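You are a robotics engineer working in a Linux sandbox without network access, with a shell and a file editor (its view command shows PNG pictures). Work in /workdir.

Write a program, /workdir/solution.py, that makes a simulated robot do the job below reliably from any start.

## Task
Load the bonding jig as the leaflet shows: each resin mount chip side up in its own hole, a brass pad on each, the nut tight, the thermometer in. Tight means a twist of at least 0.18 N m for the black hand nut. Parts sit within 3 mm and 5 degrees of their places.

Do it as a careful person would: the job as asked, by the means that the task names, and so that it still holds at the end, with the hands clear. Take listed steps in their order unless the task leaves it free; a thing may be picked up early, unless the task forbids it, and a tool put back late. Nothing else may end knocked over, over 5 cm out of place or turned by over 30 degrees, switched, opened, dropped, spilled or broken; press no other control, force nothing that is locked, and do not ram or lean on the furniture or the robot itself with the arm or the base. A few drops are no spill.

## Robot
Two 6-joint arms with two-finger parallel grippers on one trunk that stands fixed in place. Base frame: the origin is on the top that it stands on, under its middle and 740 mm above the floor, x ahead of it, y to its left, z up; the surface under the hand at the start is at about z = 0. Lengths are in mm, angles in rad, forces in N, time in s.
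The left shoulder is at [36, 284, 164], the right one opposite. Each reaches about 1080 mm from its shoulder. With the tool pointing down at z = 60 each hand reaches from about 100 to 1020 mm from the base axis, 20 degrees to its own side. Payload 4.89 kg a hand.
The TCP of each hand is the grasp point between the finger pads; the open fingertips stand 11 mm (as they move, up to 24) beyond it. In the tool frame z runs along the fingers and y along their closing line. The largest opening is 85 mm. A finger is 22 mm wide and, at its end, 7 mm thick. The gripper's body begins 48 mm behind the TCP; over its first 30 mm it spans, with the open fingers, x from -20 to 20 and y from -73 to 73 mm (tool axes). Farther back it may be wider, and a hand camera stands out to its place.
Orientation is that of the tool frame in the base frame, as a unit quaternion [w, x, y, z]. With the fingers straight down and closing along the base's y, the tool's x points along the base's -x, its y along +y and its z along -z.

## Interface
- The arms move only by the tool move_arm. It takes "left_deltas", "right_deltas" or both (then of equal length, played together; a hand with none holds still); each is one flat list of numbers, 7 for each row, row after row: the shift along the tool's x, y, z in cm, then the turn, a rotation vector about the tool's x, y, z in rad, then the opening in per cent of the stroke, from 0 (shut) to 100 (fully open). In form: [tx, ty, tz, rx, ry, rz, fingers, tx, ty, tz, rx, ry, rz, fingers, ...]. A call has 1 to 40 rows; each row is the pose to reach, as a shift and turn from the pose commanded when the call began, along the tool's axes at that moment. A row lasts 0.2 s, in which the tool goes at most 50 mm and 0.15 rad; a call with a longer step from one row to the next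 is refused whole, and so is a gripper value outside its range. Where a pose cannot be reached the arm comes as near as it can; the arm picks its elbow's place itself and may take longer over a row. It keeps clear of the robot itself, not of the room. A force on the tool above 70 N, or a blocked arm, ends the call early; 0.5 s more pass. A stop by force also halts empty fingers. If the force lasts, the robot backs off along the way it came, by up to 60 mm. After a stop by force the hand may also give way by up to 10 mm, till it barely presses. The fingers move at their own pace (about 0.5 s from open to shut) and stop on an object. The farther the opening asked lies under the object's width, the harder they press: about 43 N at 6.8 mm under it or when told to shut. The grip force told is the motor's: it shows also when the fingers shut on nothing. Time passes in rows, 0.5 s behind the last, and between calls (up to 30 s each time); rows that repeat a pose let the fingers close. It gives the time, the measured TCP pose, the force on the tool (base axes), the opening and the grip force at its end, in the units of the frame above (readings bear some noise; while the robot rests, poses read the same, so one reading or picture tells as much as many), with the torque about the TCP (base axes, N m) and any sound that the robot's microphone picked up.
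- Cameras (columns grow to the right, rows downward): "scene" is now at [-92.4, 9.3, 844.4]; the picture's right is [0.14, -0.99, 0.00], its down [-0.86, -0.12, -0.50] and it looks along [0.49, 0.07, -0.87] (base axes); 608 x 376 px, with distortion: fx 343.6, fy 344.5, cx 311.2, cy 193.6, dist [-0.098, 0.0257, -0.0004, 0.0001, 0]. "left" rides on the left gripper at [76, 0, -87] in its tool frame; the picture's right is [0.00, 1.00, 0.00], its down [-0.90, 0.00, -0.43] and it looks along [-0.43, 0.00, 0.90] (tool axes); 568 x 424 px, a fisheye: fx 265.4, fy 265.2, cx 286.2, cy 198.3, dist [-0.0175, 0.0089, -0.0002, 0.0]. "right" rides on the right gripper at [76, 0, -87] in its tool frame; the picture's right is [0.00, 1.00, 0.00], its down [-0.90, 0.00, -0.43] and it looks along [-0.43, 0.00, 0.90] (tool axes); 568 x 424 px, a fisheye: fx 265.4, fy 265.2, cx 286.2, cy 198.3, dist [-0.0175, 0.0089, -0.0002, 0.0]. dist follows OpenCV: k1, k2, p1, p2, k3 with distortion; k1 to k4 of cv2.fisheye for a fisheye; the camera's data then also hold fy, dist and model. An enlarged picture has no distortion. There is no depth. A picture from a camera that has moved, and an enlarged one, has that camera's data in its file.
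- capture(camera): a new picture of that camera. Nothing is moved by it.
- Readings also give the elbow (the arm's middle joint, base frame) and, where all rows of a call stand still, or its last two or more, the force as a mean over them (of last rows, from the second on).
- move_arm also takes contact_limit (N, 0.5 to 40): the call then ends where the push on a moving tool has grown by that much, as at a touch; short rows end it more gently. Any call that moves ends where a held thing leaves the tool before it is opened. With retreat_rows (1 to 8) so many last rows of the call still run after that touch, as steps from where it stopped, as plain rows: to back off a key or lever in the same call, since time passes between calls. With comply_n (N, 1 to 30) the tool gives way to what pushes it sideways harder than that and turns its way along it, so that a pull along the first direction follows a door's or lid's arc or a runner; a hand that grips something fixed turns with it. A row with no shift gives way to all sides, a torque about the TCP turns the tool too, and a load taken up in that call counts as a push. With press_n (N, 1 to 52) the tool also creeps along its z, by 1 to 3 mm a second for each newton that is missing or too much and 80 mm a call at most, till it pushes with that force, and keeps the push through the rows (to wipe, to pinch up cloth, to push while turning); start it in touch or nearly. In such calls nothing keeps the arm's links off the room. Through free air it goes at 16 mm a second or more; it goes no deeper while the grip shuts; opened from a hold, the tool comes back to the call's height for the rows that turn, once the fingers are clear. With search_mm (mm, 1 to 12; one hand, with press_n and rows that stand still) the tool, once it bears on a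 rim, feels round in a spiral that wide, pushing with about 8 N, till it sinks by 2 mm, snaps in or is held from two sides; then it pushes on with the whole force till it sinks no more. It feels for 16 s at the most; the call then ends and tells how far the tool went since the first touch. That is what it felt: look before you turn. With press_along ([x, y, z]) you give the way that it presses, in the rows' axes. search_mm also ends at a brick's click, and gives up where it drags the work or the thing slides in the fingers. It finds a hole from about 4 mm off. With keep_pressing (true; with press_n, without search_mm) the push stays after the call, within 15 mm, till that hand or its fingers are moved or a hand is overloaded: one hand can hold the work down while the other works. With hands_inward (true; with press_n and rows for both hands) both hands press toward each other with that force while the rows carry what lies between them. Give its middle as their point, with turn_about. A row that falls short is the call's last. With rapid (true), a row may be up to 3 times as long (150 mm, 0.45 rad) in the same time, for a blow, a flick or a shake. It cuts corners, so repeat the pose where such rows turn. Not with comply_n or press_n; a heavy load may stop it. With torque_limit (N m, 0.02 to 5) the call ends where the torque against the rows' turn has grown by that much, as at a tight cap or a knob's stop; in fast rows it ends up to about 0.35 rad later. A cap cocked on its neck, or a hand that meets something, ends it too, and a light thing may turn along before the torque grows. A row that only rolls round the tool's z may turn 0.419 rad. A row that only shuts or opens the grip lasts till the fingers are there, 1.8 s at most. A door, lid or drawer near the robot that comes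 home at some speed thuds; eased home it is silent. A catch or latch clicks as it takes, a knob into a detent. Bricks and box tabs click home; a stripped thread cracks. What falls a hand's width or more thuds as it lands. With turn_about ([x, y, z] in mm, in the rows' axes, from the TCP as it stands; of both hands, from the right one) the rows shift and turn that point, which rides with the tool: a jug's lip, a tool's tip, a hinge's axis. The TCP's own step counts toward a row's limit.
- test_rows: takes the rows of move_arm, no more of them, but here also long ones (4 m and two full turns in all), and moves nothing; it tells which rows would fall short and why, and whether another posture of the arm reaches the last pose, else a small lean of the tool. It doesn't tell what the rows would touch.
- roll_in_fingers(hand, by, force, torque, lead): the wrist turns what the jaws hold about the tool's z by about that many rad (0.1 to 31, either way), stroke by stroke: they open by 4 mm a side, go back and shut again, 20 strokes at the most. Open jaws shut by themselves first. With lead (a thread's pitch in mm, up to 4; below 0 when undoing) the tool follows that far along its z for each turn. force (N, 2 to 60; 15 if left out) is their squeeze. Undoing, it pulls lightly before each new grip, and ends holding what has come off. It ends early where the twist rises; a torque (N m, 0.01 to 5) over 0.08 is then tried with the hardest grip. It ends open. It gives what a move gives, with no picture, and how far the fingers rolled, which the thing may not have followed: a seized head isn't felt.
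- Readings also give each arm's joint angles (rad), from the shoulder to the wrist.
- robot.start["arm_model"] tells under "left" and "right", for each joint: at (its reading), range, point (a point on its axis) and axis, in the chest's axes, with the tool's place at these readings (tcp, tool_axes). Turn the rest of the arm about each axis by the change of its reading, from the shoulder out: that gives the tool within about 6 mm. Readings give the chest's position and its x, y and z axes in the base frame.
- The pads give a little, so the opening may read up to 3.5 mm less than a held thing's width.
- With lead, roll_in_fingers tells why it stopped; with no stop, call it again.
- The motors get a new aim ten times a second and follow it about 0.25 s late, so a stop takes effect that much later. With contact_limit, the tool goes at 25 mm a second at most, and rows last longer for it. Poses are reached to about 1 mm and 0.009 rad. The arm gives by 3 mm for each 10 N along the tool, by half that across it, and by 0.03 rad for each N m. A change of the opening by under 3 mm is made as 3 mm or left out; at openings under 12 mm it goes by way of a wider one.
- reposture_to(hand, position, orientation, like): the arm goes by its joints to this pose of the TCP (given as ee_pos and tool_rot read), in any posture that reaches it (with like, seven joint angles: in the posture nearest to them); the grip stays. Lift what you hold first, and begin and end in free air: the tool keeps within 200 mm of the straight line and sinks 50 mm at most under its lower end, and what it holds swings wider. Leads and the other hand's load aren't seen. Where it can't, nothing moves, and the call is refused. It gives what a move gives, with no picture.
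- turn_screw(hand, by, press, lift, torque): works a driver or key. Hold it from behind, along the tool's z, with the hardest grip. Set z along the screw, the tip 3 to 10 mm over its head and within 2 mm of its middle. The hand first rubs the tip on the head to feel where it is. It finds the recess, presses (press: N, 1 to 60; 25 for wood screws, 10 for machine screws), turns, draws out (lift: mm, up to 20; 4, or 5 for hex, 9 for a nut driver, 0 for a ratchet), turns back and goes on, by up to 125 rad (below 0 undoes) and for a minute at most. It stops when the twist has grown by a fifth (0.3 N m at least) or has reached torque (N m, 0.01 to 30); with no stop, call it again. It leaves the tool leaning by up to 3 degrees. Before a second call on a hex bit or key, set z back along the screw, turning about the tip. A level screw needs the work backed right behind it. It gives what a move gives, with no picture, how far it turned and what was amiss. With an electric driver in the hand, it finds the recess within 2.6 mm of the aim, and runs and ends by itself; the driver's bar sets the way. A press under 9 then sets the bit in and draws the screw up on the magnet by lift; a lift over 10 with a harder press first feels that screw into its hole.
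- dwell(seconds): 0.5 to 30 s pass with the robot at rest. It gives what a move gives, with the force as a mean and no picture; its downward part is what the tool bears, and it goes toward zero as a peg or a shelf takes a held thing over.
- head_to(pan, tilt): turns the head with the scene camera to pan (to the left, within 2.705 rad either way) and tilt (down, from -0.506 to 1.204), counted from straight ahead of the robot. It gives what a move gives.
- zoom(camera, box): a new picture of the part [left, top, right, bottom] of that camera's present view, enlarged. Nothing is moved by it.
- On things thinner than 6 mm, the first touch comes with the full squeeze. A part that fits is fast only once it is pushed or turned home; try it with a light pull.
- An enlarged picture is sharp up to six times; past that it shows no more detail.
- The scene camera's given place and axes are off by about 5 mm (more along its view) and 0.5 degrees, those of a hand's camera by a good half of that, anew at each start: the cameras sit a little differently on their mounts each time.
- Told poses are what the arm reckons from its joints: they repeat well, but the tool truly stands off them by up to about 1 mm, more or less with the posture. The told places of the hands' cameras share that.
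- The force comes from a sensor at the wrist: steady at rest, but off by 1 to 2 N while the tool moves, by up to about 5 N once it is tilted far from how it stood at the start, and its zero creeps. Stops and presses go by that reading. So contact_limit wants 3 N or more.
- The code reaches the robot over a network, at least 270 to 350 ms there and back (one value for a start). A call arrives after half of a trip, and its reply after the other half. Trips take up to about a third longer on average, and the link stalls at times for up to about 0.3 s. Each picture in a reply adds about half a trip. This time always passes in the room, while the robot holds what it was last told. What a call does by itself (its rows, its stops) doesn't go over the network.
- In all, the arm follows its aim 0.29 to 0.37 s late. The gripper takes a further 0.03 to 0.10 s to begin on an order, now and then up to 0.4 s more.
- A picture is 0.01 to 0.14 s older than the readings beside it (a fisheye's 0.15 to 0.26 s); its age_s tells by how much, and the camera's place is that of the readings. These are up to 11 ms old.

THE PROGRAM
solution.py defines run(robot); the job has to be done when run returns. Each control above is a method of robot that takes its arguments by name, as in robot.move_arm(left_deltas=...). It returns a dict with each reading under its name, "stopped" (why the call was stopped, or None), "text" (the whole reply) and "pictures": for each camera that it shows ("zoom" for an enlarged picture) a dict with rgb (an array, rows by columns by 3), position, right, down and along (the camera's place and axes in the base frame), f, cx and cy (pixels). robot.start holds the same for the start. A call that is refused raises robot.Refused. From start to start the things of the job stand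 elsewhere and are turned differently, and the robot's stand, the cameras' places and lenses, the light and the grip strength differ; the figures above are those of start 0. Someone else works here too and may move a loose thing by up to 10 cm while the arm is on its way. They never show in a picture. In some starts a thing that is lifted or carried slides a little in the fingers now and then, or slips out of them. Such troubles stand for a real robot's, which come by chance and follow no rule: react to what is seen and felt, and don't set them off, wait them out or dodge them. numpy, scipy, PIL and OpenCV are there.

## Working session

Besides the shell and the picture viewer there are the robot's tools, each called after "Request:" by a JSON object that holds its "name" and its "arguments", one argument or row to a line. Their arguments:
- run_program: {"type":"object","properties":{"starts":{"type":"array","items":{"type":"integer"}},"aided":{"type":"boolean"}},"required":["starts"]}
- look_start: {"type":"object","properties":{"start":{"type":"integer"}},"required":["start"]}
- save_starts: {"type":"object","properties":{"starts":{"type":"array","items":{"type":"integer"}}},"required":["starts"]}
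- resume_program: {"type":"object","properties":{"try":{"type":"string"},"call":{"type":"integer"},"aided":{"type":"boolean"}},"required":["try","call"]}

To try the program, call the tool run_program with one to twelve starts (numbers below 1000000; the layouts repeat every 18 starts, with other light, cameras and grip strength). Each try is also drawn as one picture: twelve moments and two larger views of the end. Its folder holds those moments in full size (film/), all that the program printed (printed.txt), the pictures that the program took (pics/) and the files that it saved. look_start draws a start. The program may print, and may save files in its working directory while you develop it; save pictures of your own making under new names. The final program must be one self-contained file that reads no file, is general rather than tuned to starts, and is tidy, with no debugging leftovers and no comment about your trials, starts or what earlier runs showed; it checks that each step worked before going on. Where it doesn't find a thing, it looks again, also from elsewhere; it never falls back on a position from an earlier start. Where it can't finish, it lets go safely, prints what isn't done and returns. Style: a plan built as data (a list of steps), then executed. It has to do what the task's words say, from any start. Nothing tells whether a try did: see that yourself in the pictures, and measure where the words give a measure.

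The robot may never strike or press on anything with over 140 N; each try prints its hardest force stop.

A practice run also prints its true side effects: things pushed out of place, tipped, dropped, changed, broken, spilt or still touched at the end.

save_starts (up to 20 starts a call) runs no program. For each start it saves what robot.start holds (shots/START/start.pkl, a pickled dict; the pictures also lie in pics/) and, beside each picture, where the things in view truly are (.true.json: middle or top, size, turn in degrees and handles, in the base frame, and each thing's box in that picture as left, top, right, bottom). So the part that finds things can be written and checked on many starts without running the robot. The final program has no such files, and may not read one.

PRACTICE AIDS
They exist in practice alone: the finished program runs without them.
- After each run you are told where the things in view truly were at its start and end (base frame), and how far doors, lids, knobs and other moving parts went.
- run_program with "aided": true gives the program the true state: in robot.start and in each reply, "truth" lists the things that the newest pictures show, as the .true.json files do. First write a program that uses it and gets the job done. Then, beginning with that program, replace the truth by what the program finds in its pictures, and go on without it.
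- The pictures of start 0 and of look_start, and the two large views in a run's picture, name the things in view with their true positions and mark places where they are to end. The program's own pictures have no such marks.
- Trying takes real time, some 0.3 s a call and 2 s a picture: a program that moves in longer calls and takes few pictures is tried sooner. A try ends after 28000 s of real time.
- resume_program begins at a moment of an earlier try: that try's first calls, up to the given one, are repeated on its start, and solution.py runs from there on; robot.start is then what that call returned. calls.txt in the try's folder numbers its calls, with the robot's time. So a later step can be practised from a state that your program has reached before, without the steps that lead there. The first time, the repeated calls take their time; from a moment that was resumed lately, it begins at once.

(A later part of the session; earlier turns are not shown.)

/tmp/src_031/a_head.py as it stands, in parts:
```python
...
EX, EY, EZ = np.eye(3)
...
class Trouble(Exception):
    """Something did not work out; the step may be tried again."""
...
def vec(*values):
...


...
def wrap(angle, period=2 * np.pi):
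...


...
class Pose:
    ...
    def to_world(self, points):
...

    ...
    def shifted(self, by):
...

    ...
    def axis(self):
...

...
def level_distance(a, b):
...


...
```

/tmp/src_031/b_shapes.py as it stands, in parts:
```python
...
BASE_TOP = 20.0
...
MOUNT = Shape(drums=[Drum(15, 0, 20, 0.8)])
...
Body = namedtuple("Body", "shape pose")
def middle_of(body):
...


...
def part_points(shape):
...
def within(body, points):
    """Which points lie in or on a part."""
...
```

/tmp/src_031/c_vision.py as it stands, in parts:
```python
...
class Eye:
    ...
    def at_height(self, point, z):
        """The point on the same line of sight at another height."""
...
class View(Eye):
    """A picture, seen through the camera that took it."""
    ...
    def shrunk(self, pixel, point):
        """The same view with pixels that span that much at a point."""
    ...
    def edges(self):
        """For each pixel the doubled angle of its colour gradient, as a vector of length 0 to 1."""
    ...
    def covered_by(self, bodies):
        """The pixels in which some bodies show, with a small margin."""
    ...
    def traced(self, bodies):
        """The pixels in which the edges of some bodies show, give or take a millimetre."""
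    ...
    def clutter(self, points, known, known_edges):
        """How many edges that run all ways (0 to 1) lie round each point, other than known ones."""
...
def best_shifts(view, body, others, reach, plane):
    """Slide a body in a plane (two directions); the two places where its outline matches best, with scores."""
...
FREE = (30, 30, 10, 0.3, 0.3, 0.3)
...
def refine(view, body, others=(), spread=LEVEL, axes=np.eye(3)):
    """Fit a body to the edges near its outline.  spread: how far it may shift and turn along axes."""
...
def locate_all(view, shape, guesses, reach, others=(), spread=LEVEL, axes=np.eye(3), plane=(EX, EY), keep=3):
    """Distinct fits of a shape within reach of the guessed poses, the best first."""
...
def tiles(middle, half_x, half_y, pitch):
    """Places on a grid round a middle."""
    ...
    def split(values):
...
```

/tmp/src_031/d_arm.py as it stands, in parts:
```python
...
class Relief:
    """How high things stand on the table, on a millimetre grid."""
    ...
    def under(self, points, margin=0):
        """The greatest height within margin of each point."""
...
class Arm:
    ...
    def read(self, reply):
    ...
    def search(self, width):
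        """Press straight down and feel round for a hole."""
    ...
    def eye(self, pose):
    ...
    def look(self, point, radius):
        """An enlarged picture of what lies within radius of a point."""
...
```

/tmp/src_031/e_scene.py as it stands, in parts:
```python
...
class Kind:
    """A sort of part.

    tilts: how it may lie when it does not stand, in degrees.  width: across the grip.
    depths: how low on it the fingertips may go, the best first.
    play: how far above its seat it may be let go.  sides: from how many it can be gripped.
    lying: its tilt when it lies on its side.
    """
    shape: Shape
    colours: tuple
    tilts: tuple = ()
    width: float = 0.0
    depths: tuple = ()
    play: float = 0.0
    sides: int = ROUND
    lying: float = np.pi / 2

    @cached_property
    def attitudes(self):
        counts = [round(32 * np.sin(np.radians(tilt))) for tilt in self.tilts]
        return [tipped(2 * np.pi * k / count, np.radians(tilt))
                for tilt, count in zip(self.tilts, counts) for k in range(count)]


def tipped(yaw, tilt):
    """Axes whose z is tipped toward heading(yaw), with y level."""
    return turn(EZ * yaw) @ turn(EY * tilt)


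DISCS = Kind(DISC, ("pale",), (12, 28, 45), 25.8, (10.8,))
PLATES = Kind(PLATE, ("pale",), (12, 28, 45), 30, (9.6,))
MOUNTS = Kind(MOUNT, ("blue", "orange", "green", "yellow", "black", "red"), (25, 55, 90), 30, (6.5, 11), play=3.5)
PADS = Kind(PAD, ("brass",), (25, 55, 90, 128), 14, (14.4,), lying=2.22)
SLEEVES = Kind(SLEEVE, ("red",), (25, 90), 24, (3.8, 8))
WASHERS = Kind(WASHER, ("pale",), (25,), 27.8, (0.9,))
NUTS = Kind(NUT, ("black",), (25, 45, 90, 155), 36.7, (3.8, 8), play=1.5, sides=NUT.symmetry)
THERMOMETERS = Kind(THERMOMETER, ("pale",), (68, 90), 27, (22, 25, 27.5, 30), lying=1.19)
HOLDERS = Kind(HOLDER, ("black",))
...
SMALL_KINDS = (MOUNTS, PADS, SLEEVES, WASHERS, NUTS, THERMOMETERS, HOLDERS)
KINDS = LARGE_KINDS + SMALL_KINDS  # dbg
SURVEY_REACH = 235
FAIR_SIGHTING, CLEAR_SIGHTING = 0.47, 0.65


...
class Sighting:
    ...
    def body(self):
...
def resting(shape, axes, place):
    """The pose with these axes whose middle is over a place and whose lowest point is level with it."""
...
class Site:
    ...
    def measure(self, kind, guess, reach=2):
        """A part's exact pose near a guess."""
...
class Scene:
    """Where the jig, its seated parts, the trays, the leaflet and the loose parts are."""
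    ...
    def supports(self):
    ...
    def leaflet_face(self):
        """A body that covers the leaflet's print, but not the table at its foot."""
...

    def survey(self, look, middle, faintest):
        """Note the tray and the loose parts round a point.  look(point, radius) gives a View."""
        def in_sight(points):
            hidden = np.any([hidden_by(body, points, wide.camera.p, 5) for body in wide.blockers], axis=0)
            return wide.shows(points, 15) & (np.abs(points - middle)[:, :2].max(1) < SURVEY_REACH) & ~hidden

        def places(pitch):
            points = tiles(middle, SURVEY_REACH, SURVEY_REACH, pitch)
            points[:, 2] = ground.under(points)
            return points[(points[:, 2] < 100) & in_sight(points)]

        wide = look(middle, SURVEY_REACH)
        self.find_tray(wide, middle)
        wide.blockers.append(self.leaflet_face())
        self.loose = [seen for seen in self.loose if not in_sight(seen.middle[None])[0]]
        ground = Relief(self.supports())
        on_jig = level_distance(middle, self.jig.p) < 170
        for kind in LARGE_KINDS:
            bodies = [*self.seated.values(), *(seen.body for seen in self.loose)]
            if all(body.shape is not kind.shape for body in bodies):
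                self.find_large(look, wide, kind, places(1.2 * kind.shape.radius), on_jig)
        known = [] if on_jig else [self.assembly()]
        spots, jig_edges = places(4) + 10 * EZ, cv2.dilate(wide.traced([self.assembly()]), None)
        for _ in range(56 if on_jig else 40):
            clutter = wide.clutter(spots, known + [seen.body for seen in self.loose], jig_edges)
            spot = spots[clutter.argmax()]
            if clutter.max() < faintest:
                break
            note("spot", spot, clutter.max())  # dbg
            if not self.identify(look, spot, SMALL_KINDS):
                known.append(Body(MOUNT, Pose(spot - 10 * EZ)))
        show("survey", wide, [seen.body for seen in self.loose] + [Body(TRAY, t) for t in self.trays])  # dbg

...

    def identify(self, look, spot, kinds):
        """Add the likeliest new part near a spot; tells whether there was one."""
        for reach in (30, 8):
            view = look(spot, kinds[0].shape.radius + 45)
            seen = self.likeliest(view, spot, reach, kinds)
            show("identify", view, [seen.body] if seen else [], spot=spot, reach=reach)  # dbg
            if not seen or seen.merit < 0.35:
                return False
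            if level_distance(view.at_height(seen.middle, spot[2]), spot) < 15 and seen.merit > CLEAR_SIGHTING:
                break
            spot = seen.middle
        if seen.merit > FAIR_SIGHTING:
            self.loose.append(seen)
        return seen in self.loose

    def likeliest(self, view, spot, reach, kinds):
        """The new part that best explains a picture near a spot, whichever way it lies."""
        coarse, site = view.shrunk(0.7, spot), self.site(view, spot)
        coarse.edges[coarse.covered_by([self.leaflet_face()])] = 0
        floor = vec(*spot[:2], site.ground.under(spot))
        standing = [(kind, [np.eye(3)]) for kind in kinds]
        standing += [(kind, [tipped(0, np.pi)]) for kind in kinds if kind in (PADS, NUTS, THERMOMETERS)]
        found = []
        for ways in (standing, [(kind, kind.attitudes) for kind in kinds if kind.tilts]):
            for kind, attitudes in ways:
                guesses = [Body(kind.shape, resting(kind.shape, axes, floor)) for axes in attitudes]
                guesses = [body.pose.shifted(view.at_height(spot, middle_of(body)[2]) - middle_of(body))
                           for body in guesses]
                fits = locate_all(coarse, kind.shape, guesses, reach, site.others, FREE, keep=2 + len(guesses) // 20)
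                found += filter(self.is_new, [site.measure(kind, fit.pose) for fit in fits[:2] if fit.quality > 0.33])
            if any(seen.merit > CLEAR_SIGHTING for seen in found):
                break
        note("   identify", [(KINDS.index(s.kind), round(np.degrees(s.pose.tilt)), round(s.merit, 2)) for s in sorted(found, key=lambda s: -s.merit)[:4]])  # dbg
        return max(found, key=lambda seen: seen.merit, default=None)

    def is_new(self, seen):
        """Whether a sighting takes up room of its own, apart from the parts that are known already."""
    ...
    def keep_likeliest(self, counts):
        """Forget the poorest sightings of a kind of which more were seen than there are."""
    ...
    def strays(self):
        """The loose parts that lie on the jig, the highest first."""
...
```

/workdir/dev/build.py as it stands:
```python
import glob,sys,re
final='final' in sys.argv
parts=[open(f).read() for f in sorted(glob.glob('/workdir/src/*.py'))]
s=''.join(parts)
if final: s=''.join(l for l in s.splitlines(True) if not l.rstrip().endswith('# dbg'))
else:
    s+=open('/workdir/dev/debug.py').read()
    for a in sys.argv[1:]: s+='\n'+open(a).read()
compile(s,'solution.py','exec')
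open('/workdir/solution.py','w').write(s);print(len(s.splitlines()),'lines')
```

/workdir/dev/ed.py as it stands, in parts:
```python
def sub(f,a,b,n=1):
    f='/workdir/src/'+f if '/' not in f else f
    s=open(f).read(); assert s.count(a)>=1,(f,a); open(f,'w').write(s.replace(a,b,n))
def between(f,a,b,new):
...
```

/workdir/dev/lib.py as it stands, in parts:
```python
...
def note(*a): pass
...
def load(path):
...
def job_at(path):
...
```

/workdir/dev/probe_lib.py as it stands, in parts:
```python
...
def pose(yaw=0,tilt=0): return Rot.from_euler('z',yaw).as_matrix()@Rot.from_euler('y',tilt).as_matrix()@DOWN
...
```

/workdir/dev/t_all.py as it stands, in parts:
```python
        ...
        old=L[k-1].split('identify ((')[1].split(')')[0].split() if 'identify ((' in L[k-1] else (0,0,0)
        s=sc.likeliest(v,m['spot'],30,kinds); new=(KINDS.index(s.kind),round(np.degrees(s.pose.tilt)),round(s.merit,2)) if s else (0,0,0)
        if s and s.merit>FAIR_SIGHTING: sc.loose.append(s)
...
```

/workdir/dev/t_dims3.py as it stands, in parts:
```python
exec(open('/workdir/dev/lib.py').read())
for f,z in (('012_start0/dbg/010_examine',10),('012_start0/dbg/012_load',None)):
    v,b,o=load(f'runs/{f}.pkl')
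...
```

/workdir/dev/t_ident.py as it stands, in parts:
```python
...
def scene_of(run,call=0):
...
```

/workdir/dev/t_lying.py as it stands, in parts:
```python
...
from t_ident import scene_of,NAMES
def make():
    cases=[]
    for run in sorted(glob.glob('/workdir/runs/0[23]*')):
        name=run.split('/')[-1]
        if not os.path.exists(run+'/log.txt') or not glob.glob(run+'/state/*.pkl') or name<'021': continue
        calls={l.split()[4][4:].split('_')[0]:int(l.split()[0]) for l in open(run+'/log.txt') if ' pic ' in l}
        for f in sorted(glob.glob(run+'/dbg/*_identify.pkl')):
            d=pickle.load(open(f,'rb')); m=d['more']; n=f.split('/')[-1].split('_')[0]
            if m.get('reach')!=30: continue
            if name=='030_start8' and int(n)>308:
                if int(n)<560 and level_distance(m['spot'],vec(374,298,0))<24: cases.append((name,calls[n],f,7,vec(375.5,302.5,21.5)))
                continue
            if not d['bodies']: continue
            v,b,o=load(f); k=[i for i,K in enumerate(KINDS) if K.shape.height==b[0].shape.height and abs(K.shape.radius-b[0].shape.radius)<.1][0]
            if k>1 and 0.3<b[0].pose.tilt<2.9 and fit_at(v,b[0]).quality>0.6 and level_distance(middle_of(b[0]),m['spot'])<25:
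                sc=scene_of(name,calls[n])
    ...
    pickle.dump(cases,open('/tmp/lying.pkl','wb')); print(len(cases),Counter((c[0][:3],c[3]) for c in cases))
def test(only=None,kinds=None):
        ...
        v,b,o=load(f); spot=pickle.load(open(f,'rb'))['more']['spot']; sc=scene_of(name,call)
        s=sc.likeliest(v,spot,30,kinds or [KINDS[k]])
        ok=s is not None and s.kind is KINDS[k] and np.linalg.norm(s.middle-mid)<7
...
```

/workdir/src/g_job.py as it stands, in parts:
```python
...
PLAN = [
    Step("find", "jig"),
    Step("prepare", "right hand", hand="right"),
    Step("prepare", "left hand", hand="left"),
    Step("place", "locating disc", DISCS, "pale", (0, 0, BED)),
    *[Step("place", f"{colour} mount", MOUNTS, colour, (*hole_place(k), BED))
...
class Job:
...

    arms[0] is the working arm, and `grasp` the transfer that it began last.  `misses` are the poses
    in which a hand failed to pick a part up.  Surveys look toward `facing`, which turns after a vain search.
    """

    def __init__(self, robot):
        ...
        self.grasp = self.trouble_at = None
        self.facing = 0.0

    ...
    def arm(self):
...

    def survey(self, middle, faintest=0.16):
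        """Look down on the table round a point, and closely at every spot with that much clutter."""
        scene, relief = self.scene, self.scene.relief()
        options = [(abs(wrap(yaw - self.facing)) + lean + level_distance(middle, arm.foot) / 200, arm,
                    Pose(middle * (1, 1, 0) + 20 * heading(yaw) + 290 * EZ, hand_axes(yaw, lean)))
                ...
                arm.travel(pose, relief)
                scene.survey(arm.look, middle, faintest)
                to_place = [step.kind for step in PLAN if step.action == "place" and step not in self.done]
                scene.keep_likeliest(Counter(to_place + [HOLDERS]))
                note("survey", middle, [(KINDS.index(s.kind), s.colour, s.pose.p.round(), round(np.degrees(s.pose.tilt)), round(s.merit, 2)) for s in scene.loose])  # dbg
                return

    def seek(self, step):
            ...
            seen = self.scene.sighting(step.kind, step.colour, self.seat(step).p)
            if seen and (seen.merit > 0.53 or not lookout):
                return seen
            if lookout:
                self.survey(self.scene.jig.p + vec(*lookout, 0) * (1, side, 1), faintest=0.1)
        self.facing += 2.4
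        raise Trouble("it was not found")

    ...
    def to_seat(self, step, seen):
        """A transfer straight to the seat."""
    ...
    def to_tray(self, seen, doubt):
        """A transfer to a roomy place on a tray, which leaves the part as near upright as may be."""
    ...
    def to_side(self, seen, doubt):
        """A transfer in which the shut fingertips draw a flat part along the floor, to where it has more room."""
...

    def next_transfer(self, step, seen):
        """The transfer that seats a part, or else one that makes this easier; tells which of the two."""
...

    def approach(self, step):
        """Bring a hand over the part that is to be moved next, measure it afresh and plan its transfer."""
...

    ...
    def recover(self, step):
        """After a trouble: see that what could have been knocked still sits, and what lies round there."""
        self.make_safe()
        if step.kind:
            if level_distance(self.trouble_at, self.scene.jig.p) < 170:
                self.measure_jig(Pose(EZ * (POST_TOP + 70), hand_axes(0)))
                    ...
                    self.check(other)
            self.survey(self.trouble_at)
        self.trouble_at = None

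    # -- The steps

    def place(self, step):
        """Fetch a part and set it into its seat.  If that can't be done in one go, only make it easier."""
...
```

View /tmp/m.png

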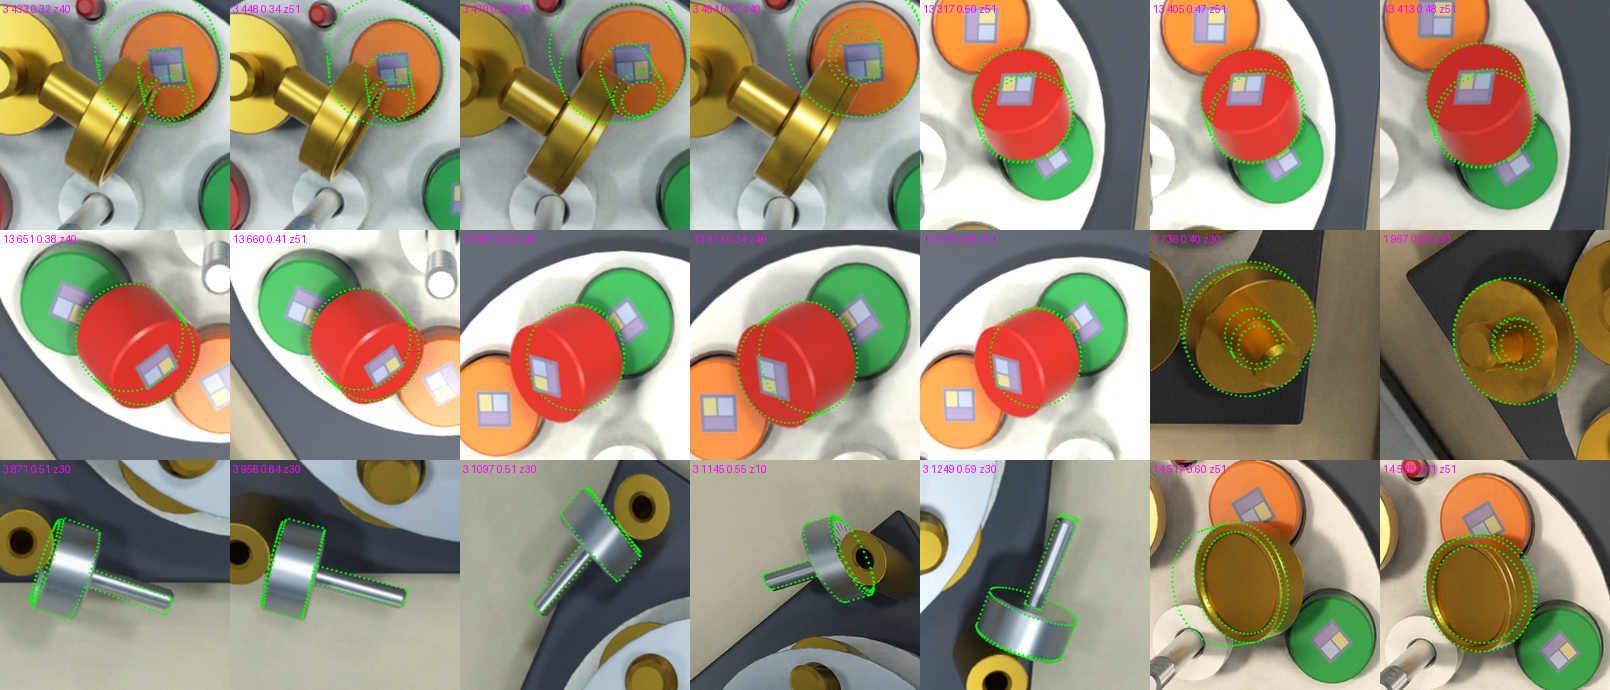

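```bash
cd /workdir; cat > /tmp/c21.py <<'EOF'
import sys,re,time; sys.path.insert(0,'/workdir/dev')
import lib
from lib import *
from t_ident import scene_of
def make(pct,mask,keepdiv,nfit):
    def likeliest(self, view, spot, reach, kinds):
        coarse, site = view.shrunk(0.7, spot), self.site(view, spot)
        coarse.edges[coarse.covered_by([self.leaflet_face()])] = 0
        if mask: coarse.edges[coarse.traced(site.others)>0]*=1-mask
        floor = vec(*spot[:2], np.percentile(site.ground.under(tiles(spot,20,20,4)),pct) if pct else site.ground.under(spot))
        standing = [(kind, [np.eye(3)]) for kind in kinds]
        standing += [(kind, [tipped(0, np.pi)]) for kind in kinds if kind in (PADS, NUTS, THERMOMETERS)]
        found = []
        for ways in (standing, [(kind, kind.attitudes) for kind in kinds if kind.tilts]):
            for kind, attitudes in ways:
                guesses = [Body(kind.shape, resting(kind.shape, axes, floor)) for axes in attitudes]
                guesses = [body.pose.shifted(view.at_height(spot, middle_of(body)[2]) - middle_of(body)) for body in guesses]
                fits = locate_all(coarse, kind.shape, guesses, reach, site.others, FREE, keep=2 + len(guesses) // keepdiv)
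                found += filter(self.is_new, [site.measure(kind, fit.pose) for fit in fits[:nfit] if fit.quality > 0.33])
            if any(seen.merit > CLEAR_SIGHTING for seen in found):
                break
        return max(found, key=lambda seen: seen.merit, default=None)
    return likeliest
C=[(scene_of(run,call),load(f)[0],pickle.load(open(f,'rb'))['more']['spot'],k,mid) for run,call,f,k,mid in pickle.load(open('/tmp/onjig.pkl','rb'))]
T={0:((25,55,90),(25,55,90,128)),1:((20,40,63,90),(20,40,63,88,110,132,155))}
if __name__=='__main__':
  for fine,*a in eval(sys.argv[1]):
    MOUNTS.tilts,PADS.tilts=T[fine]; MOUNTS.__dict__.pop('attitudes',0); PADS.__dict__.pop('attitudes',0)
    Scene.likeliest=make(*a); t=time.time(); out=[]
    for sc,v,spot,k,mid in C:
        s=sc.likeliest(v,spot,30,[KINDS[k]]); out.append('%2d/%-3d'%(s.merit*100,np.degrees(s.pose.tilt)) if s and s.merit>.45 else '-     ')
    print((fine,*a),'%.0fs'%(time.time()-t)); print('  ',*out,flush=True)
EOF
python /tmp/c21.py "[(0,75,0,20,2),(0,0,1,20,2),(0,75,1,20,2),(0,90,1,20,2)]" > /tmp/o1.txt & python /tmp/c21.py "[(1,75,0,20,2),(1,75,1,20,2),(1,75,1,10,3),(1,90,.7,10,3)]" > /tmp/o2.txt; wait; cat /tmp/o1.txt /tmp/o2.txt
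```

```text
(0, 75, 0, 20, 2) 15s
   -      -      -      -      49/16  47/14  48/16  -      -      -      -      -      -      56/16  50/89  63/89  51/90  55/90  59/91  60/132 -     
(0, 0, 1, 20, 2) 13s
   -      -      -      -      49/16  -      -      -      -      -      -      -      -      56/16  53/92  60/89  59/89  55/90  59/91  60/132 56/131
(0, 75, 1, 20, 2) 13s
   -      -      -      -      49/16  -      -      -      -      -      -      -      -      56/16  53/92  60/89  59/89  55/90  59/91  60/132 56/131
(0, 90, 1, 20, 2) 13s
   -      -      -      -      49/16  -      -      -      -      -      -      -      -      56/16  53/92  60/89  53/90  57/89  59/91  60/132 56/131
(1, 75, 0, 20, 2) 18s
   -      -      -      -      49/16  47/14  48/16  -      -      -      -      -      -      53/8   50/89  63/89  51/90  55/90  59/91  65/150 66/150
(1, 75, 1, 20, 2) 17s
   -      -      -      -      49/16  -      -      -      -      -      -      -      -      57/16  53/92  60/89  59/89  55/90  59/91  65/150 58/155
(1, 75, 1, 10, 3) 19s
   -      -      -      -      49/16  -      -      -      -      -      -      -      -      57/16  53/92  60/89  59/89  55/90  59/91  65/150 58/155
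(1, 90, 0.7, 10, 3) 20s
   -      -      -      -      49/16  47/14  -      -      -      -      -      -      69/19  57/16  53/92  60/89  53/90  -      59/91  65/150 -     
```

```bash
cd /workdir; cat > /tmp/c22.py <<'EOF'
import sys; sys.path.insert(0,'/tmp')
from c21 import *
L=[l for l in open('/workdir/runs/031_start13/log.txt').read().splitlines() if 1159<=int(l.split()[0])<=1161 and l.endswith('_examine')]
true=load('/workdir/runs/031_start13/'+L[0].split()[-1]+'.pkl')[1][0].pose; print(true.p,true.axis,middle_of(Body(MOUNT,true)))
kind=MOUNTS
for sc,v,spot,k,mid in C[4:12:2]:
    coarse,site=v.shrunk(0.7,spot),sc.site(v,spot)
    m=site.measure(kind,true); print('true: merit %.2f'%m.merit,'coarse',refine(coarse,Body(MOUNT,true),site.others,FREE)[1:3],'rough %.2f'%best_shifts(coarse,Body(MOUNT,true),site.others,30,(EX,EY))[0][0],'spot',spot,[round(b.pose.p[2]) for b in site.others])
    floor=vec(*spot[:2],site.ground.under(spot))
    g=[Body(kind.shape,resting(kind.shape,a,floor)) for a in kind.attitudes]
    g=[x.pose.shifted(v.at_height(spot,middle_of(x)[2])-middle_of(x)) for x in g]
    rough=sorted((fd for p in g for fd in best_shifts(coarse,Body(kind.shape,p),site.others,30,(EX,EY))),key=lambda x:-x[0])
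    print('   ',[(round(float(s),2),round(np.degrees(p.tilt)),round(np.degrees(np.arccos(abs(p.axis@true.axis)))),round(level_distance(middle_of(Body(MOUNT,p)),middle_of(Body(MOUNT,true))))) for s,p in rough[:9]])
    near=min(rough,key=lambda x:np.degrees(np.arccos(abs(x[1].axis@true.axis)))+2*level_distance(middle_of(Body(MOUNT,x[1])),middle_of(Body(MOUNT,true))))
    f=refine(coarse,Body(MOUNT,near[1]),site.others,FREE); print('    nearest rank',[x[1] for x in rough].index(near[1]),round(near[0],2),round(np.degrees(np.arccos(abs(near[1].axis@true.axis)))),'->',round(f.quality,2),round(np.degrees(f.pose.tilt)))
EOF
python /tmp/c22.py
```

```text
[327.07  60.37  41.59] [-0.6  -0.31  0.74] [321.11  57.31  49.02]
true: merit 0.71 coarse (0.7988918600405646, 57) rough 0.63 spot [304.4  46.3  51. ] [0]
    [(0.58, 25, 67, 35), (0.58, 25, 52, 31), (0.57, 25, 65, 34), (0.57, 25, 21, 28), (0.57, 25, 42, 31), (0.56, 25, 17, 27), (0.56, 25, 60, 33), (0.55, 25, 31, 29), (0.55, 25, 17, 1)]
    nearest rank 13 0.51 13 -> 0.77 42
true: merit 0.71 coarse (0.7987849866414339, 60) rough 0.62 spot [335.43  60.04  51.  ] [0]
    [(0.55, 25, 17, 2), (0.53, 25, 21, 1), (0.5, 55, 13, 1), (0.5, 55, 17, 1), (0.5, 25, 31, 3), (0.5, 25, 42, 2), (0.48, 25, 21, 19), (0.47, 25, 17, 19), (0.46, 25, 52, 2)]
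    nearest rank 2 0.5 13 -> 0.78 42
true: merit 0.76 coarse (0.8344936953020746, 56) rough 0.66 spot [343.43  60.04  51.  ] [0]
    [(0.63, 25, 60, 3), (0.59, 25, 52, 2), (0.59, 25, 65, 3), (0.56, 55, 13, 4), (0.56, 25, 42, 4), (0.55, 55, 16, 4), (0.51, 25, 67, 3), (0.5, 25, 17, 3), (0.5, 25, 42, 22)]
    nearest rank 3 0.56 13 -> 0.71 47
true: merit 0.76 coarse (0.8199858159822008, 61) rough 0.60 spot [339.43  40.04  40.2 ] [0]
    [(0.59, 55, 17, 19), (0.55, 25, 65, 1), (0.54, 55, 25, 22), (0.54, 25, 42, 6), (0.53, 25, 52, 5), (0.53, 55, 13, 19), (0.53, 25, 67, 1), (0.51, 55, 13, 1), (0.5, 55, 16, 19)]
    nearest rank 7 0.51 13 -> 0.81 41
```

```bash
cd /workdir; python /tmp/c21.py "[(0,0,0,3,2),(0,0,1,3,2),(0,0,1,3,4),(0,75,.7,3,3)]" > /tmp/o1.txt & python /tmp/c21.py "[(1,0,0,3,3),(1,0,1,3,3),(1,75,.7,3,3)]" > /tmp/o2.txt; wait; cat /tmp/o1.txt /tmp/o2.txt
```

```text
(0, 0, 0, 3, 2) 23s
   -      71/91  -      -      49/16  47/14  48/16  -      -      -      -      -      68/19  70/19  50/89  -      51/90  -      59/91  60/132 -     
(0, 0, 1, 3, 2) 21s
   -      47/86  67/93  -      49/16  -      -      -      -      -      -      -      68/19  70/19  51/89  60/89  59/89  55/90  59/91  60/132 56/131
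(0, 0, 1, 3, 4) 23s
   -      47/86  67/93  -      49/16  -      -      -      -      -      -      -      68/19  70/19  53/92  60/89  59/89  55/90  59/91  60/132 56/131
(0, 75, 0.7, 3, 3) 22s
   69/91  71/91  67/93  -      49/16  47/14  -      -      -      -      -      -      69/19  70/19  53/92  60/89  59/89  55/90  59/91  60/132 -     
(1, 0, 0, 3, 3) 29s
   68/86  -      -      -      49/16  47/14  48/16  -      -      -      -      -      69/19  70/19  50/89  63/89  51/90  55/90  59/91  74/147 74/147
(1, 0, 1, 3, 3) 29s
   68/86  -      -      -      49/16  -      -      -      -      -      -      -      69/19  70/19  53/92  60/89  59/89  55/90  59/91  65/150 58/155
(1, 75, 0.7, 3, 3) 30s
   70/91  -      -      -      49/16  47/14  -      -      -      -      -      -      69/19  70/19  53/92  60/89  59/89  55/90  59/91  73/147 74/147
```

```bash
cd /workdir; cat > /tmp/c22.py <<'EOF'
import sys; sys.path.insert(0,'/tmp')
from c21 import *
kind=MOUNTS
for sc,v,spot,k,mid in C[4:12:2]:
    coarse,site=v.shrunk(0.7,spot),sc.site(v,spot)
    floor=vec(*spot[:2],site.ground.under(spot))
    g=[Body(kind.shape,resting(kind.shape,a,floor)) for a in kind.attitudes]
    g=[x.pose.shifted(v.at_height(spot,middle_of(x)[2])-middle_of(x)) for x in g]
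    fits=locate_all(coarse,kind.shape,g,30,site.others,FREE,keep=26)
    print([(round(f.quality,2),f.count,round(np.degrees(f.pose.tilt)),round(f.pose.p[2])) for f in fits[:9]])
    ms=[site.measure(kind,f.pose) for f in fits[:9]]; print('    ',[(round(float(m.merit),2),round(np.degrees(m.pose.tilt)),sc.is_new(m)) for m in ms])
EOF
python /tmp/c22.py
```

```text
[(0.77, 60, 42, 42), (0.76, 60, 36, 42), (0.76, 59, 36, 42), (0.75, 60, 36, 42), (0.72, 59, 43, 45), (0.69, 60, 45, 45), (0.64, 61, 20, 49), (0.63, 58, 20, 49), (0.62, 53, 16, 49)]
     [(0.71, 42, False), (0.71, 42, False), (0.71, 42, False), (0.71, 42, False), (0.72, 42, False), (0.71, 42, False), (0.27, 0, False), (0.28, 0, False), (0.29, 0, False)]
[(0.78, 61, 42, 41), (0.76, 61, 36, 41), (0.76, 61, 36, 41), (0.73, 62, 44, 44), (0.72, 62, 44, 44), (0.62, 61, 15, 44), (0.6, 61, 30, 46), (0.6, 62, 19, 42), (0.59, 62, 15, 43)]
     [(0.7, 42, False), (0.71, 42, False), (0.71, 42, False), (0.7, 42, False), (0.7, 42, False), (0.48, 17, True), (0.57, 38, True), (0.48, 17, True), (0.48, 17, True)]
[(0.77, 60, 38, 38), (0.73, 56, 46, 42), (0.71, 56, 47, 43), (0.62, 59, 29, 44), (0.62, 59, 28, 44), (0.62, 59, 29, 45), (0.6, 51, 97, 56), (0.59, 51, 97, 56), (0.59, 48, 16, 51)]
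     [(0.76, 42, False), (0.76, 42, False), (0.77, 42, False), (0.4, 150, True), (0.41, 152, True), (0.41, 28, True), (0.39, 100, True), (0.38, 100, True), (0.3, 12, True)]
[(0.81, 61, 42, 36), (0.81, 59, 41, 36), (0.8, 61, 43, 36), (0.8, 57, 36, 34), (0.79, 58, 36, 34), (0.64, 56, 30, 33), (0.62, 62, 28, 37), (0.62, 62, 25, 38), (0.61, 62, 27, 38)]
     [(0.75, 41, False), (0.76, 41, False), (0.76, 41, False), (0.61, 38, False), (0.61, 38, False), (0.62, 38, False), (0.34, 152, True), (0.36, 155, True), (0.36, 155, True)]
```

```bash
cd /workdir; cat > /tmp/e.py <<'EOF'
import sys; sys.path.insert(0,'/workdir/dev')
from ed import *
between('e_scene.py','''        bodies = [other.body for other in self.loose if {other.kind, seen.kind}''','''    def keep_likeliest''','''        loose = [other.body for other in self.loose if {other.kind, seen.kind} != {HOLDERS, THERMOMETERS}]
        seated = [Body(shape, self.jig @ pose) for shape, pose in self.seated.values() if shape is seen.kind.shape]
        points = seen.pose.to_world(part_points(seen.kind.shape))
        return all(within(body, points).mean() < share
                   for bodies, share in ((loose, 0.12), (seated, 0.35)) for body in bodies)

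''')
EOF
python /tmp/e.py
python /tmp/c21.py "[(0,0,0,20,2),(0,0,0,3,3),(0,75,.7,3,3),(0,75,.5,3,3)]" > /tmp/o1.txt & python /tmp/c21.py "[(1,75,.7,3,3),(1,75,.5,3,3),(1,0,.7,3,3)]" > /tmp/o2.txt; wait; cat /tmp/o1.txt /tmp/o2.txt
```

```text
(0, 0, 0, 20, 2) 15s
   -      -      -      -      49/16  47/14  70/41  -      76/41  -      -      -      -      56/16  50/89  63/89  51/90  55/90  59/91  60/132 -     
(0, 0, 0, 3, 3) 24s
   -      71/91  -      -      71/41  71/41  70/41  75/41  76/41  74/41  75/41  75/41  68/19  70/19  50/89  63/89  51/90  55/90  59/91  60/132 -     
(0, 75, 0.7, 3, 3) 24s
   69/91  71/91  67/93  -      71/41  71/41  70/41  76/41  75/41  75/41  76/41  75/41  69/19  70/19  53/92  60/89  59/89  55/90  59/91  60/132 -     
(0, 75, 0.5, 3, 3) 24s
   69/91  71/91  67/93  -      71/41  71/41  70/41  76/41  75/41  75/41  76/41  75/41  69/19  70/19  53/92  60/89  51/90  55/90  59/91  60/132 -     
(1, 75, 0.7, 3, 3) 32s
   70/91  -      -      -      71/41  71/41  70/41  75/41  76/41  74/41  75/41  75/41  69/19  70/19  53/92  60/89  59/89  55/90  59/91  73/147 74/147
(1, 75, 0.5, 3, 3) 30s
   70/91  -      -      -      71/41  71/41  70/41  75/41  76/41  74/41  75/41  75/41  69/19  70/19  53/92  60/89  51/90  55/90  59/91  73/147 74/147
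(1, 0, 0.7, 3, 3) 30s
   68/86  -      -      -      71/41  71/41  70/41  75/41  76/41  74/41  75/41  75/41  69/19  70/19  53/92  60/89  59/89  55/90  59/91  73/147 74/147
```

```bash
cd /workdir; cat > /tmp/e.py <<'EOF'
import sys; sys.path.insert(0,'/workdir/dev')
from ed import *
E,G='e_scene.py','g_job.py'
sub(E,'(25, 55, 90, 128), 14','(25, 55, 90, 128, 155), 14')
sub(E,'FAIR_SIGHTING, CLEAR_SIGHTING = 0.47, 0.65','FAIR_SIGHTING, SURE_SIGHTING, CLEAR_SIGHTING = 0.47, 0.53, 0.65')
sub(E,'''    def survey(self, look, middle, faintest):
        """Note the tray and the loose parts round a point.  look(point, radius) gives a View."""
''','''    def survey(self, look, middle, wanted):
        """Note the tray and the loose parts round a point, and look harder for a wanted kind, if any.

        look(point, radius) gives a View.
        """
''')
sub(E,'''        self.loose = [seen for seen in self.loose if not in_sight(seen.middle[None])[0]]
        ground = Relief(self.supports())
        on_jig = level_distance(middle, self.jig.p) < 170
''','''        ground, on_jig = Relief(self.supports()), level_distance(middle, self.jig.p) < NEAR_JIG
        self.loose = [seen for seen in self.loose if not in_sight(seen.middle[None])[0]
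                      or not on_jig and ground.under(seen.middle, 8) >= BASE_TOP]
''')
sub(E,'SURVEY_REACH = 235\n','SURVEY_REACH = 235\nNEAR_JIG = 170\n')
sub(E,'if clutter.max() < faintest:','if clutter.max() < (0.1 if wanted else 0.16):')
sub(E,'self.identify(look, spot, SMALL_KINDS)','self.identify(look, spot, SMALL_KINDS, wanted)')
sub(E,'def identify(self, look, spot, kinds):','def identify(self, look, spot, kinds, wanted=None):')
sub(E,'seen = self.likeliest(view, spot, reach, kinds)','seen = self.likeliest(view, spot, reach, kinds, wanted)')
sub(E,'def likeliest(self, view, spot, reach, kinds):','def likeliest(self, view, spot, reach, kinds, wanted):')
sub(E,'''        floor = vec(*spot[:2], site.ground.under(spot))
''','''        coarse.edges[coarse.traced(site.others) > 0] *= 0.3
        floor = vec(*spot[:2], np.percentile(site.ground.under(tiles(spot, 20, 20, 4)), 75))
''')
sub(E,'''                fits = locate_all(coarse, kind.shape, guesses, reach, site.others, FREE, keep=2 + len(guesses) // 20)
                found += filter(self.is_new, [site.measure(kind, fit.pose) for fit in fits[:2] if fit.quality > 0.33])
''','''                keep, best = (2 + len(guesses) // 3, 3) if kind is wanted else (2 + len(guesses) // 20, 2)
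                fits = locate_all(coarse, kind.shape, guesses, reach, site.others, FREE, keep=keep)[:best]
                found += filter(self.is_new, [site.measure(kind, fit.pose) for fit in fits if fit.quality > 0.33])
''')
sub(G,'''Surveys look toward `facing`, which turns after a vain search.''','''`searches` counts the surveys for a missing part.''')
sub(G,'self.facing = 0.0','self.searches = 0')
sub(G,'''    def survey(self, middle, faintest=0.16):
        """Look down on the table round a point, and closely at every spot with that much clutter."""
        scene, relief = self.scene, self.scene.relief()
        options = [(abs(wrap(yaw - self.facing)) +''','''    def to_place(self):
        """How many parts of each kind are still to go into the jig."""
        return Counter(step.kind for step in PLAN if step.action == "place" and step not in self.done)

    def survey(self, middle, wanted=None):
        """Look down on the table round a point; for a wanted kind of part, from a new side each time."""
        scene, relief = self.scene, self.scene.relief()
        facing = 2.4 * self.searches if wanted else 0
        self.searches += bool(wanted)
        options = [(abs(wrap(yaw - facing)) +''')
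sub(G,'''                scene.survey(arm.look, middle, faintest)
                to_place = [step.kind for step in PLAN if step.action == "place" and step not in self.done]
                scene.keep_likeliest(Counter(to_place + [HOLDERS]))
''','''                scene.survey(arm.look, middle, wanted)
                scene.keep_likeliest({**self.to_place(), HOLDERS: 1})
''')
sub(G,'seen.merit > 0.53 or','seen.merit > SURE_SIGHTING or')
sub(G,'''(1, side, 1), faintest=0.1)
        self.facing += 2.4
''','''(1, side, 1), step.kind)
''')
between(G,'    def next_transfer','    def approach','''    def to_open(self, parts):
        """A transfer that brings the first of some parts that can be moved into the open."""
        # If nothing fits, things may stand a little farther off than they seem: the fingers feel their way in.
        for doubt in (0, 3):
            for part in parts:
                if transfer := self.to_tray(part, doubt) or (part.kind is WASHERS and self.to_side(part, doubt)):
                    return transfer
        return None

    def next_transfer(self, step, seen):
        """The transfer that seats a part, or else one that makes this easier; tells which of the two."""
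        if transfer := self.to_open([other for other in self.scene.strays() if other is not seen]):
            return transfer, False
        fallen = seen.pose.tilt > 0.6 and seen.kind is not THERMOMETERS
        if not fallen and (transfer := self.to_seat(step, seen)):
            return transfer, True
        beside = sorted((other for other in self.scene.loose if other.kind.depths and other is not seen
                         and level_distance(other.middle, seen.middle) < 50 + other.kind.shape.radius),
                        key=lambda other: level_distance(other.middle, seen.middle))
        if transfer := self.to_open([seen] + beside):
            return transfer, False
        self.scene.loose.remove(seen)
        raise Trouble("there is no way to take hold of it")

''')
sub(G,'level_distance(self.trouble_at, self.scene.jig.p) < 170','level_distance(self.trouble_at, self.scene.jig.p) < NEAR_JIG')
sub(G,'''            self.survey(self.trouble_at)
''','''            self.survey(self.trouble_at)
            for middle in (self.trouble_at, self.scene.jig.p) * 2:
                sure = [seen for seen in self.scene.loose if seen.kind is step.kind and seen.merit > SURE_SIGHTING]
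                if len(sure) < self.to_place()[step.kind]:
                    self.survey(middle, step.kind)
''')
sub(G,'and what lies round there."""','and what lies where now."""')
sub('/workdir/dev/t_all.py','30,kinds)','30,kinds,None)')
sub('/workdir/dev/t_lying.py','kinds or [KINDS[k]])','kinds or [KINDS[k]],KINDS[k] if WANT else None)')
sub('/workdir/dev/t_lying.py','def make():',"WANT='want' in sys.argv\ndef make():")
EOF
python /tmp/e.py; cat > /tmp/c23.py <<'EOF'
import sys,time; sys.path.insert(0,'/workdir/dev')
import lib
from lib import *
from t_ident import scene_of
out=[];found={}
for run,call,f,k,mid in pickle.load(open('/tmp/onjig.pkl','rb')):
    v=load(f)[0]; sc=scene_of(run,call); s=sc.likeliest(v,pickle.load(open(f,'rb'))['more']['spot'],30,SMALL_KINDS,KINDS[k])
    ok=s and s.kind is KINDS[k] and s.merit>.47; out.append('%2d/%-3d'%(s.merit*100,np.degrees(s.pose.tilt)) if ok else '-')
    if ok and s.merit>found.get((run,k),(0,))[0]: found[run,k]=(s.merit,s,call)
print(*out)
lib.note=lambda *a: print('  ',*[round(x,2) if isinstance(x,float) else x for x in a]) if a[0]=='transfer' else None
for (run,k),(m,s,call) in found.items():
    fs=sorted(glob.glob(f'/workdir/runs/{run}/state/*.pkl'),key=lambda f:int(f[:-4].split('_')[-1])); job=job_at([f for f in fs if int(f[:-4].split('_')[-1])<=call][-1])
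    same=[x for x in job.scene.loose if x.kind is s.kind]; job.scene.loose.remove(same[0]); job.scene.loose.append(s)
    step=[x for x in PLAN if x not in job.done][0]; print(run,step,s.middle,round(np.degrees(s.pose.tilt)))
    try: tr,seating=job.next_transfer(step,same[1] if len(same)>1 else s); print('   ',tr.seen is s,seating)
    except Trouble as e: print(e)
EOF
python dev/t_all.py '02[78]_start[24][0179]' > /tmp/o_new.txt 2>&1 & python /tmp/c23.py; python dev/t_lying.py; python dev/t_lying.py want; wait; cat /tmp/o_new.txt
```

```text
- - - - 71/41  71/41  70/41  76/41  75/41  75/41  76/41  75/41  69/19  70/19  53/92  60/89  59/89  55/90  59/91  65/150 -
031_start13 place the red mount [320.12  57.7   42.18] 42
   transfer left cost 2.93 hold 1 30 lean 0.52 0.2 tilt 0.72 0.0 [300. 210.   8.]
    True False
031_start1 place the pad on the red mount [341.5   34.88  40.05] 20
   transfer right cost 0.67 hold 0 14 lean 0.16 0.2 tilt 0.34 0.0 [290. -78.  38.]
    True True
031_start3 place the thermometer [422.53  27.82  32.91] 90
   transfer left cost 12.58 hold 4.65 27.0 lean 0.45 0.0 tilt 1.56 1.19 [331. 274.  10.]
    True False
031_start14 place the pad on the orange mount [320.17 146.93  45.68] 150
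   transfer left cost 7.53 hold 1.0 36.6 lean 0.27 0.14 tilt 2.62 2.22 [341. 378.  31.]
    True False
mount 11/11 72 70 72 71 73 65 70 69 71 73 80
pad 3/5 37 70 0 69 79
thermo 12/15 69 0 73 75 63 72 66 71 64 66 59 0 0 75 72
sleeve 2/2 81 83
hard 18/20 63 63 61 62 0 49 64 63 64 63 63 63 63 0 48 63 63 63 63 63
34s
mount 11/11 72 70 72 71 73 69 70 78 73 73 81
pad 4/5 67 70 0 69 79
thermo 11/15 0 0 73 75 63 72 66 71 64 66 59 0 0 75 73
sleeve 2/2 81 83
hard 18/20 63 63 61 62 0 49 64 63 64 63 63 63 63 0 48 63 63 63 63 63
52s
028_start27 037 ['7', '89', '0.570'] (7, 91, np.float64(0.71))
243 crops 1 differ 375s
```

```bash
cd /workdir; cat > /tmp/e.py <<'EOF'
import sys; sys.path.insert(0,'/workdir/dev')
from ed import *
E='e_scene.py'
between(E,'''    @cached_property
    def attitudes(self):''','''def tipped(''','')
s=open('/workdir/src/'+E).read().replace('np.pi / 2\n\ndef tipped(','np.pi / 2\n\n\ndef tipped('); open('/workdir/src/'+E,'w').write(s)
sub(E,'''DISCS = Kind(''','''def attitudes(degrees):
    """Axes that are tipped by that much, toward all sides."""
    count = max(1, round(32 * np.sin(np.radians(degrees))))
    return [tipped(2 * np.pi * k / count, np.radians(degrees)) for k in range(count)]


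DISCS = Kind(''')
between(E,'''        coarse, site = view.shrunk(0.7, spot)''','''        note("   identify"''','''        def rough_fits(kind, tilt):
            bodies = [Body(kind.shape, resting(kind.shape, axes, floor)) for axes in attitudes(tilt)]
            guesses = [body.pose.shifted(view.at_height(spot, middle_of(body)[2]) - middle_of(body)) for body in bodies]
            keep = 2 + len(guesses) // (3 if kind is wanted else 30)
            return locate_all(coarse, kind.shape, guesses, reach, site.others, FREE, keep=keep)

        coarse, site = view.shrunk(0.7, spot), self.site(view, spot)
        coarse.edges[coarse.covered_by([self.leaflet_face()])] = 0
        coarse.edges[coarse.traced(site.others) > 0] *= 0.3
        floor = vec(*spot[:2], np.percentile(site.ground.under(tiles(spot, 20, 20, 4)), 75))
        standing = [(kind, [0]) for kind in kinds]
        standing += [(kind, [180]) for kind in kinds if kind in (PADS, NUTS, THERMOMETERS)]
        found = []
        for ways in (standing, [(kind, kind.tilts) for kind in kinds]):
            for kind, tilts in ways:
                fits = sorted((fit for tilt in tilts for fit in rough_fits(kind, tilt) if fit.quality > 0.33),
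                              key=lambda fit: -fit.quality)[:4 if kind is wanted else 2]
                found += filter(self.is_new, [site.measure(kind, fit.pose) for fit in fits])
            if any(seen.merit > CLEAR_SIGHTING for seen in found):
                break
''')
EOF
python /tmp/e.py; grep -n "attitudes\|cached_property" src/*.py | head; sed -n 14,42p src/e_scene.py; (python /tmp/c23.py | head -1 > /tmp/o1.txt; python dev/t_lying.py >> /tmp/o1.txt) & python dev/t_lying.py want; wait; cat /tmp/o1.txt
```

```text
src/a_head.py:9:from functools import cached_property, lru_cache
src/b_shapes.py:45:    @cached_property
src/b_shapes.py:50:    @cached_property
src/c_vision.py:109:    @cached_property
src/e_scene.py:30:def attitudes(degrees):
src/e_scene.py:272:            bodies = [Body(kind.shape, resting(kind.shape, axes, floor)) for axes in attitudes(tilt)]
    """
    shape: Shape
    colours: tuple
    tilts: tuple = ()
    width: float = 0.0
    depths: tuple = ()
    play: float = 0.0
    sides: int = ROUND
    lying: float = np.pi / 2


def tipped(yaw, tilt):
    """Axes whose z is tipped toward heading(yaw), with y level."""
    return turn(EZ * yaw) @ turn(EY * tilt)


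def attitudes(degrees):
    """Axes that are tipped by that much, toward all sides."""
    count = max(1, round(32 * np.sin(np.radians(degrees))))
    return [tipped(2 * np.pi * k / count, np.radians(degrees)) for k in range(count)]


DISCS = Kind(DISC, ("pale",), (12, 28, 45), 25.8, (10.8,))
PLATES = Kind(PLATE, ("pale",), (12, 28, 45), 30, (9.6,))
MOUNTS = Kind(MOUNT, ("blue", "orange", "green", "yellow", "black", "red"), (25, 55, 90), 30, (6.5, 11), play=3.5)
PADS = Kind(PAD, ("brass",), (25, 55, 90, 128, 155), 14, (14.4,), lying=2.22)
SLEEVES = Kind(SLEEVE, ("red",), (25, 90), 24, (3.8, 8))
WASHERS = Kind(WASHER, ("pale",), (25,), 27.8, (0.9,))
NUTS = Kind(NUT, ("black",), (25, 45, 90, 155), 36.7, (3.8, 8), play=1.5, sides=NUT.symmetry)
mount 11/11 72 70 72 71 73 69 70 78 73 73 81
pad 5/5 67 70 58 69 79
thermo 11/15 0 0 73 75 63 72 66 71 64 66 59 0 0 75 73
sleeve 2/2 81 83
hard 20/20 63 63 61 62 48 49 64 63 64 63 63 63 63 48 48 63 63 63 63 63
56s
69/91  71/91  67/93  67/92  71/41  71/41  70/41  76/41  76/41  75/41  76/41  75/41  69/19  56/16  53/92  60/89  59/89  55/90  59/91  65/150 58/155
mount 11/11 72 70 72 71 73 65 70 69 73 73 80
pad 4/5 66 70 0 69 79
thermo 12/15 69 0 73 75 63 72 66 71 64 66 57 0 0 75 72
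sleeve 2/2 81 82
hard 18/20 63 63 61 62 0 49 64 63 64 63 63 63 63 0 48 63 63 63 63 63
34s
```

```bash
cd /workdir
cat > dev/d032.py <<'EOF'
MODE=lambda job: "slip"
SLIPS={n:(0.6,1) for n in ["green mount","red mount","pad on the orange mount","pad on the yellow mount","pad on the red mount","buffer sleeve","hand nut","thermometer"]}
BACK=[]
LAST=99
EOF
python dev/t_all.py '02[78]_start[2][0179]' > /tmp/o1.txt 2>&1 & python dev/t_all.py '02[78]_start[34][01239]'; wait; cat /tmp/o1.txt; rm -rf /tmp/src_032; cp -r src /tmp/src_032; python dev/build.py dev/x_drop.py dev/d032.py
```

```text
206 crops 0 differ 371s
028_start27 037 ['7', '89', '0.570'] (7, 91, np.float64(0.71))
116 crops 1 differ 211s
2111 lines
```

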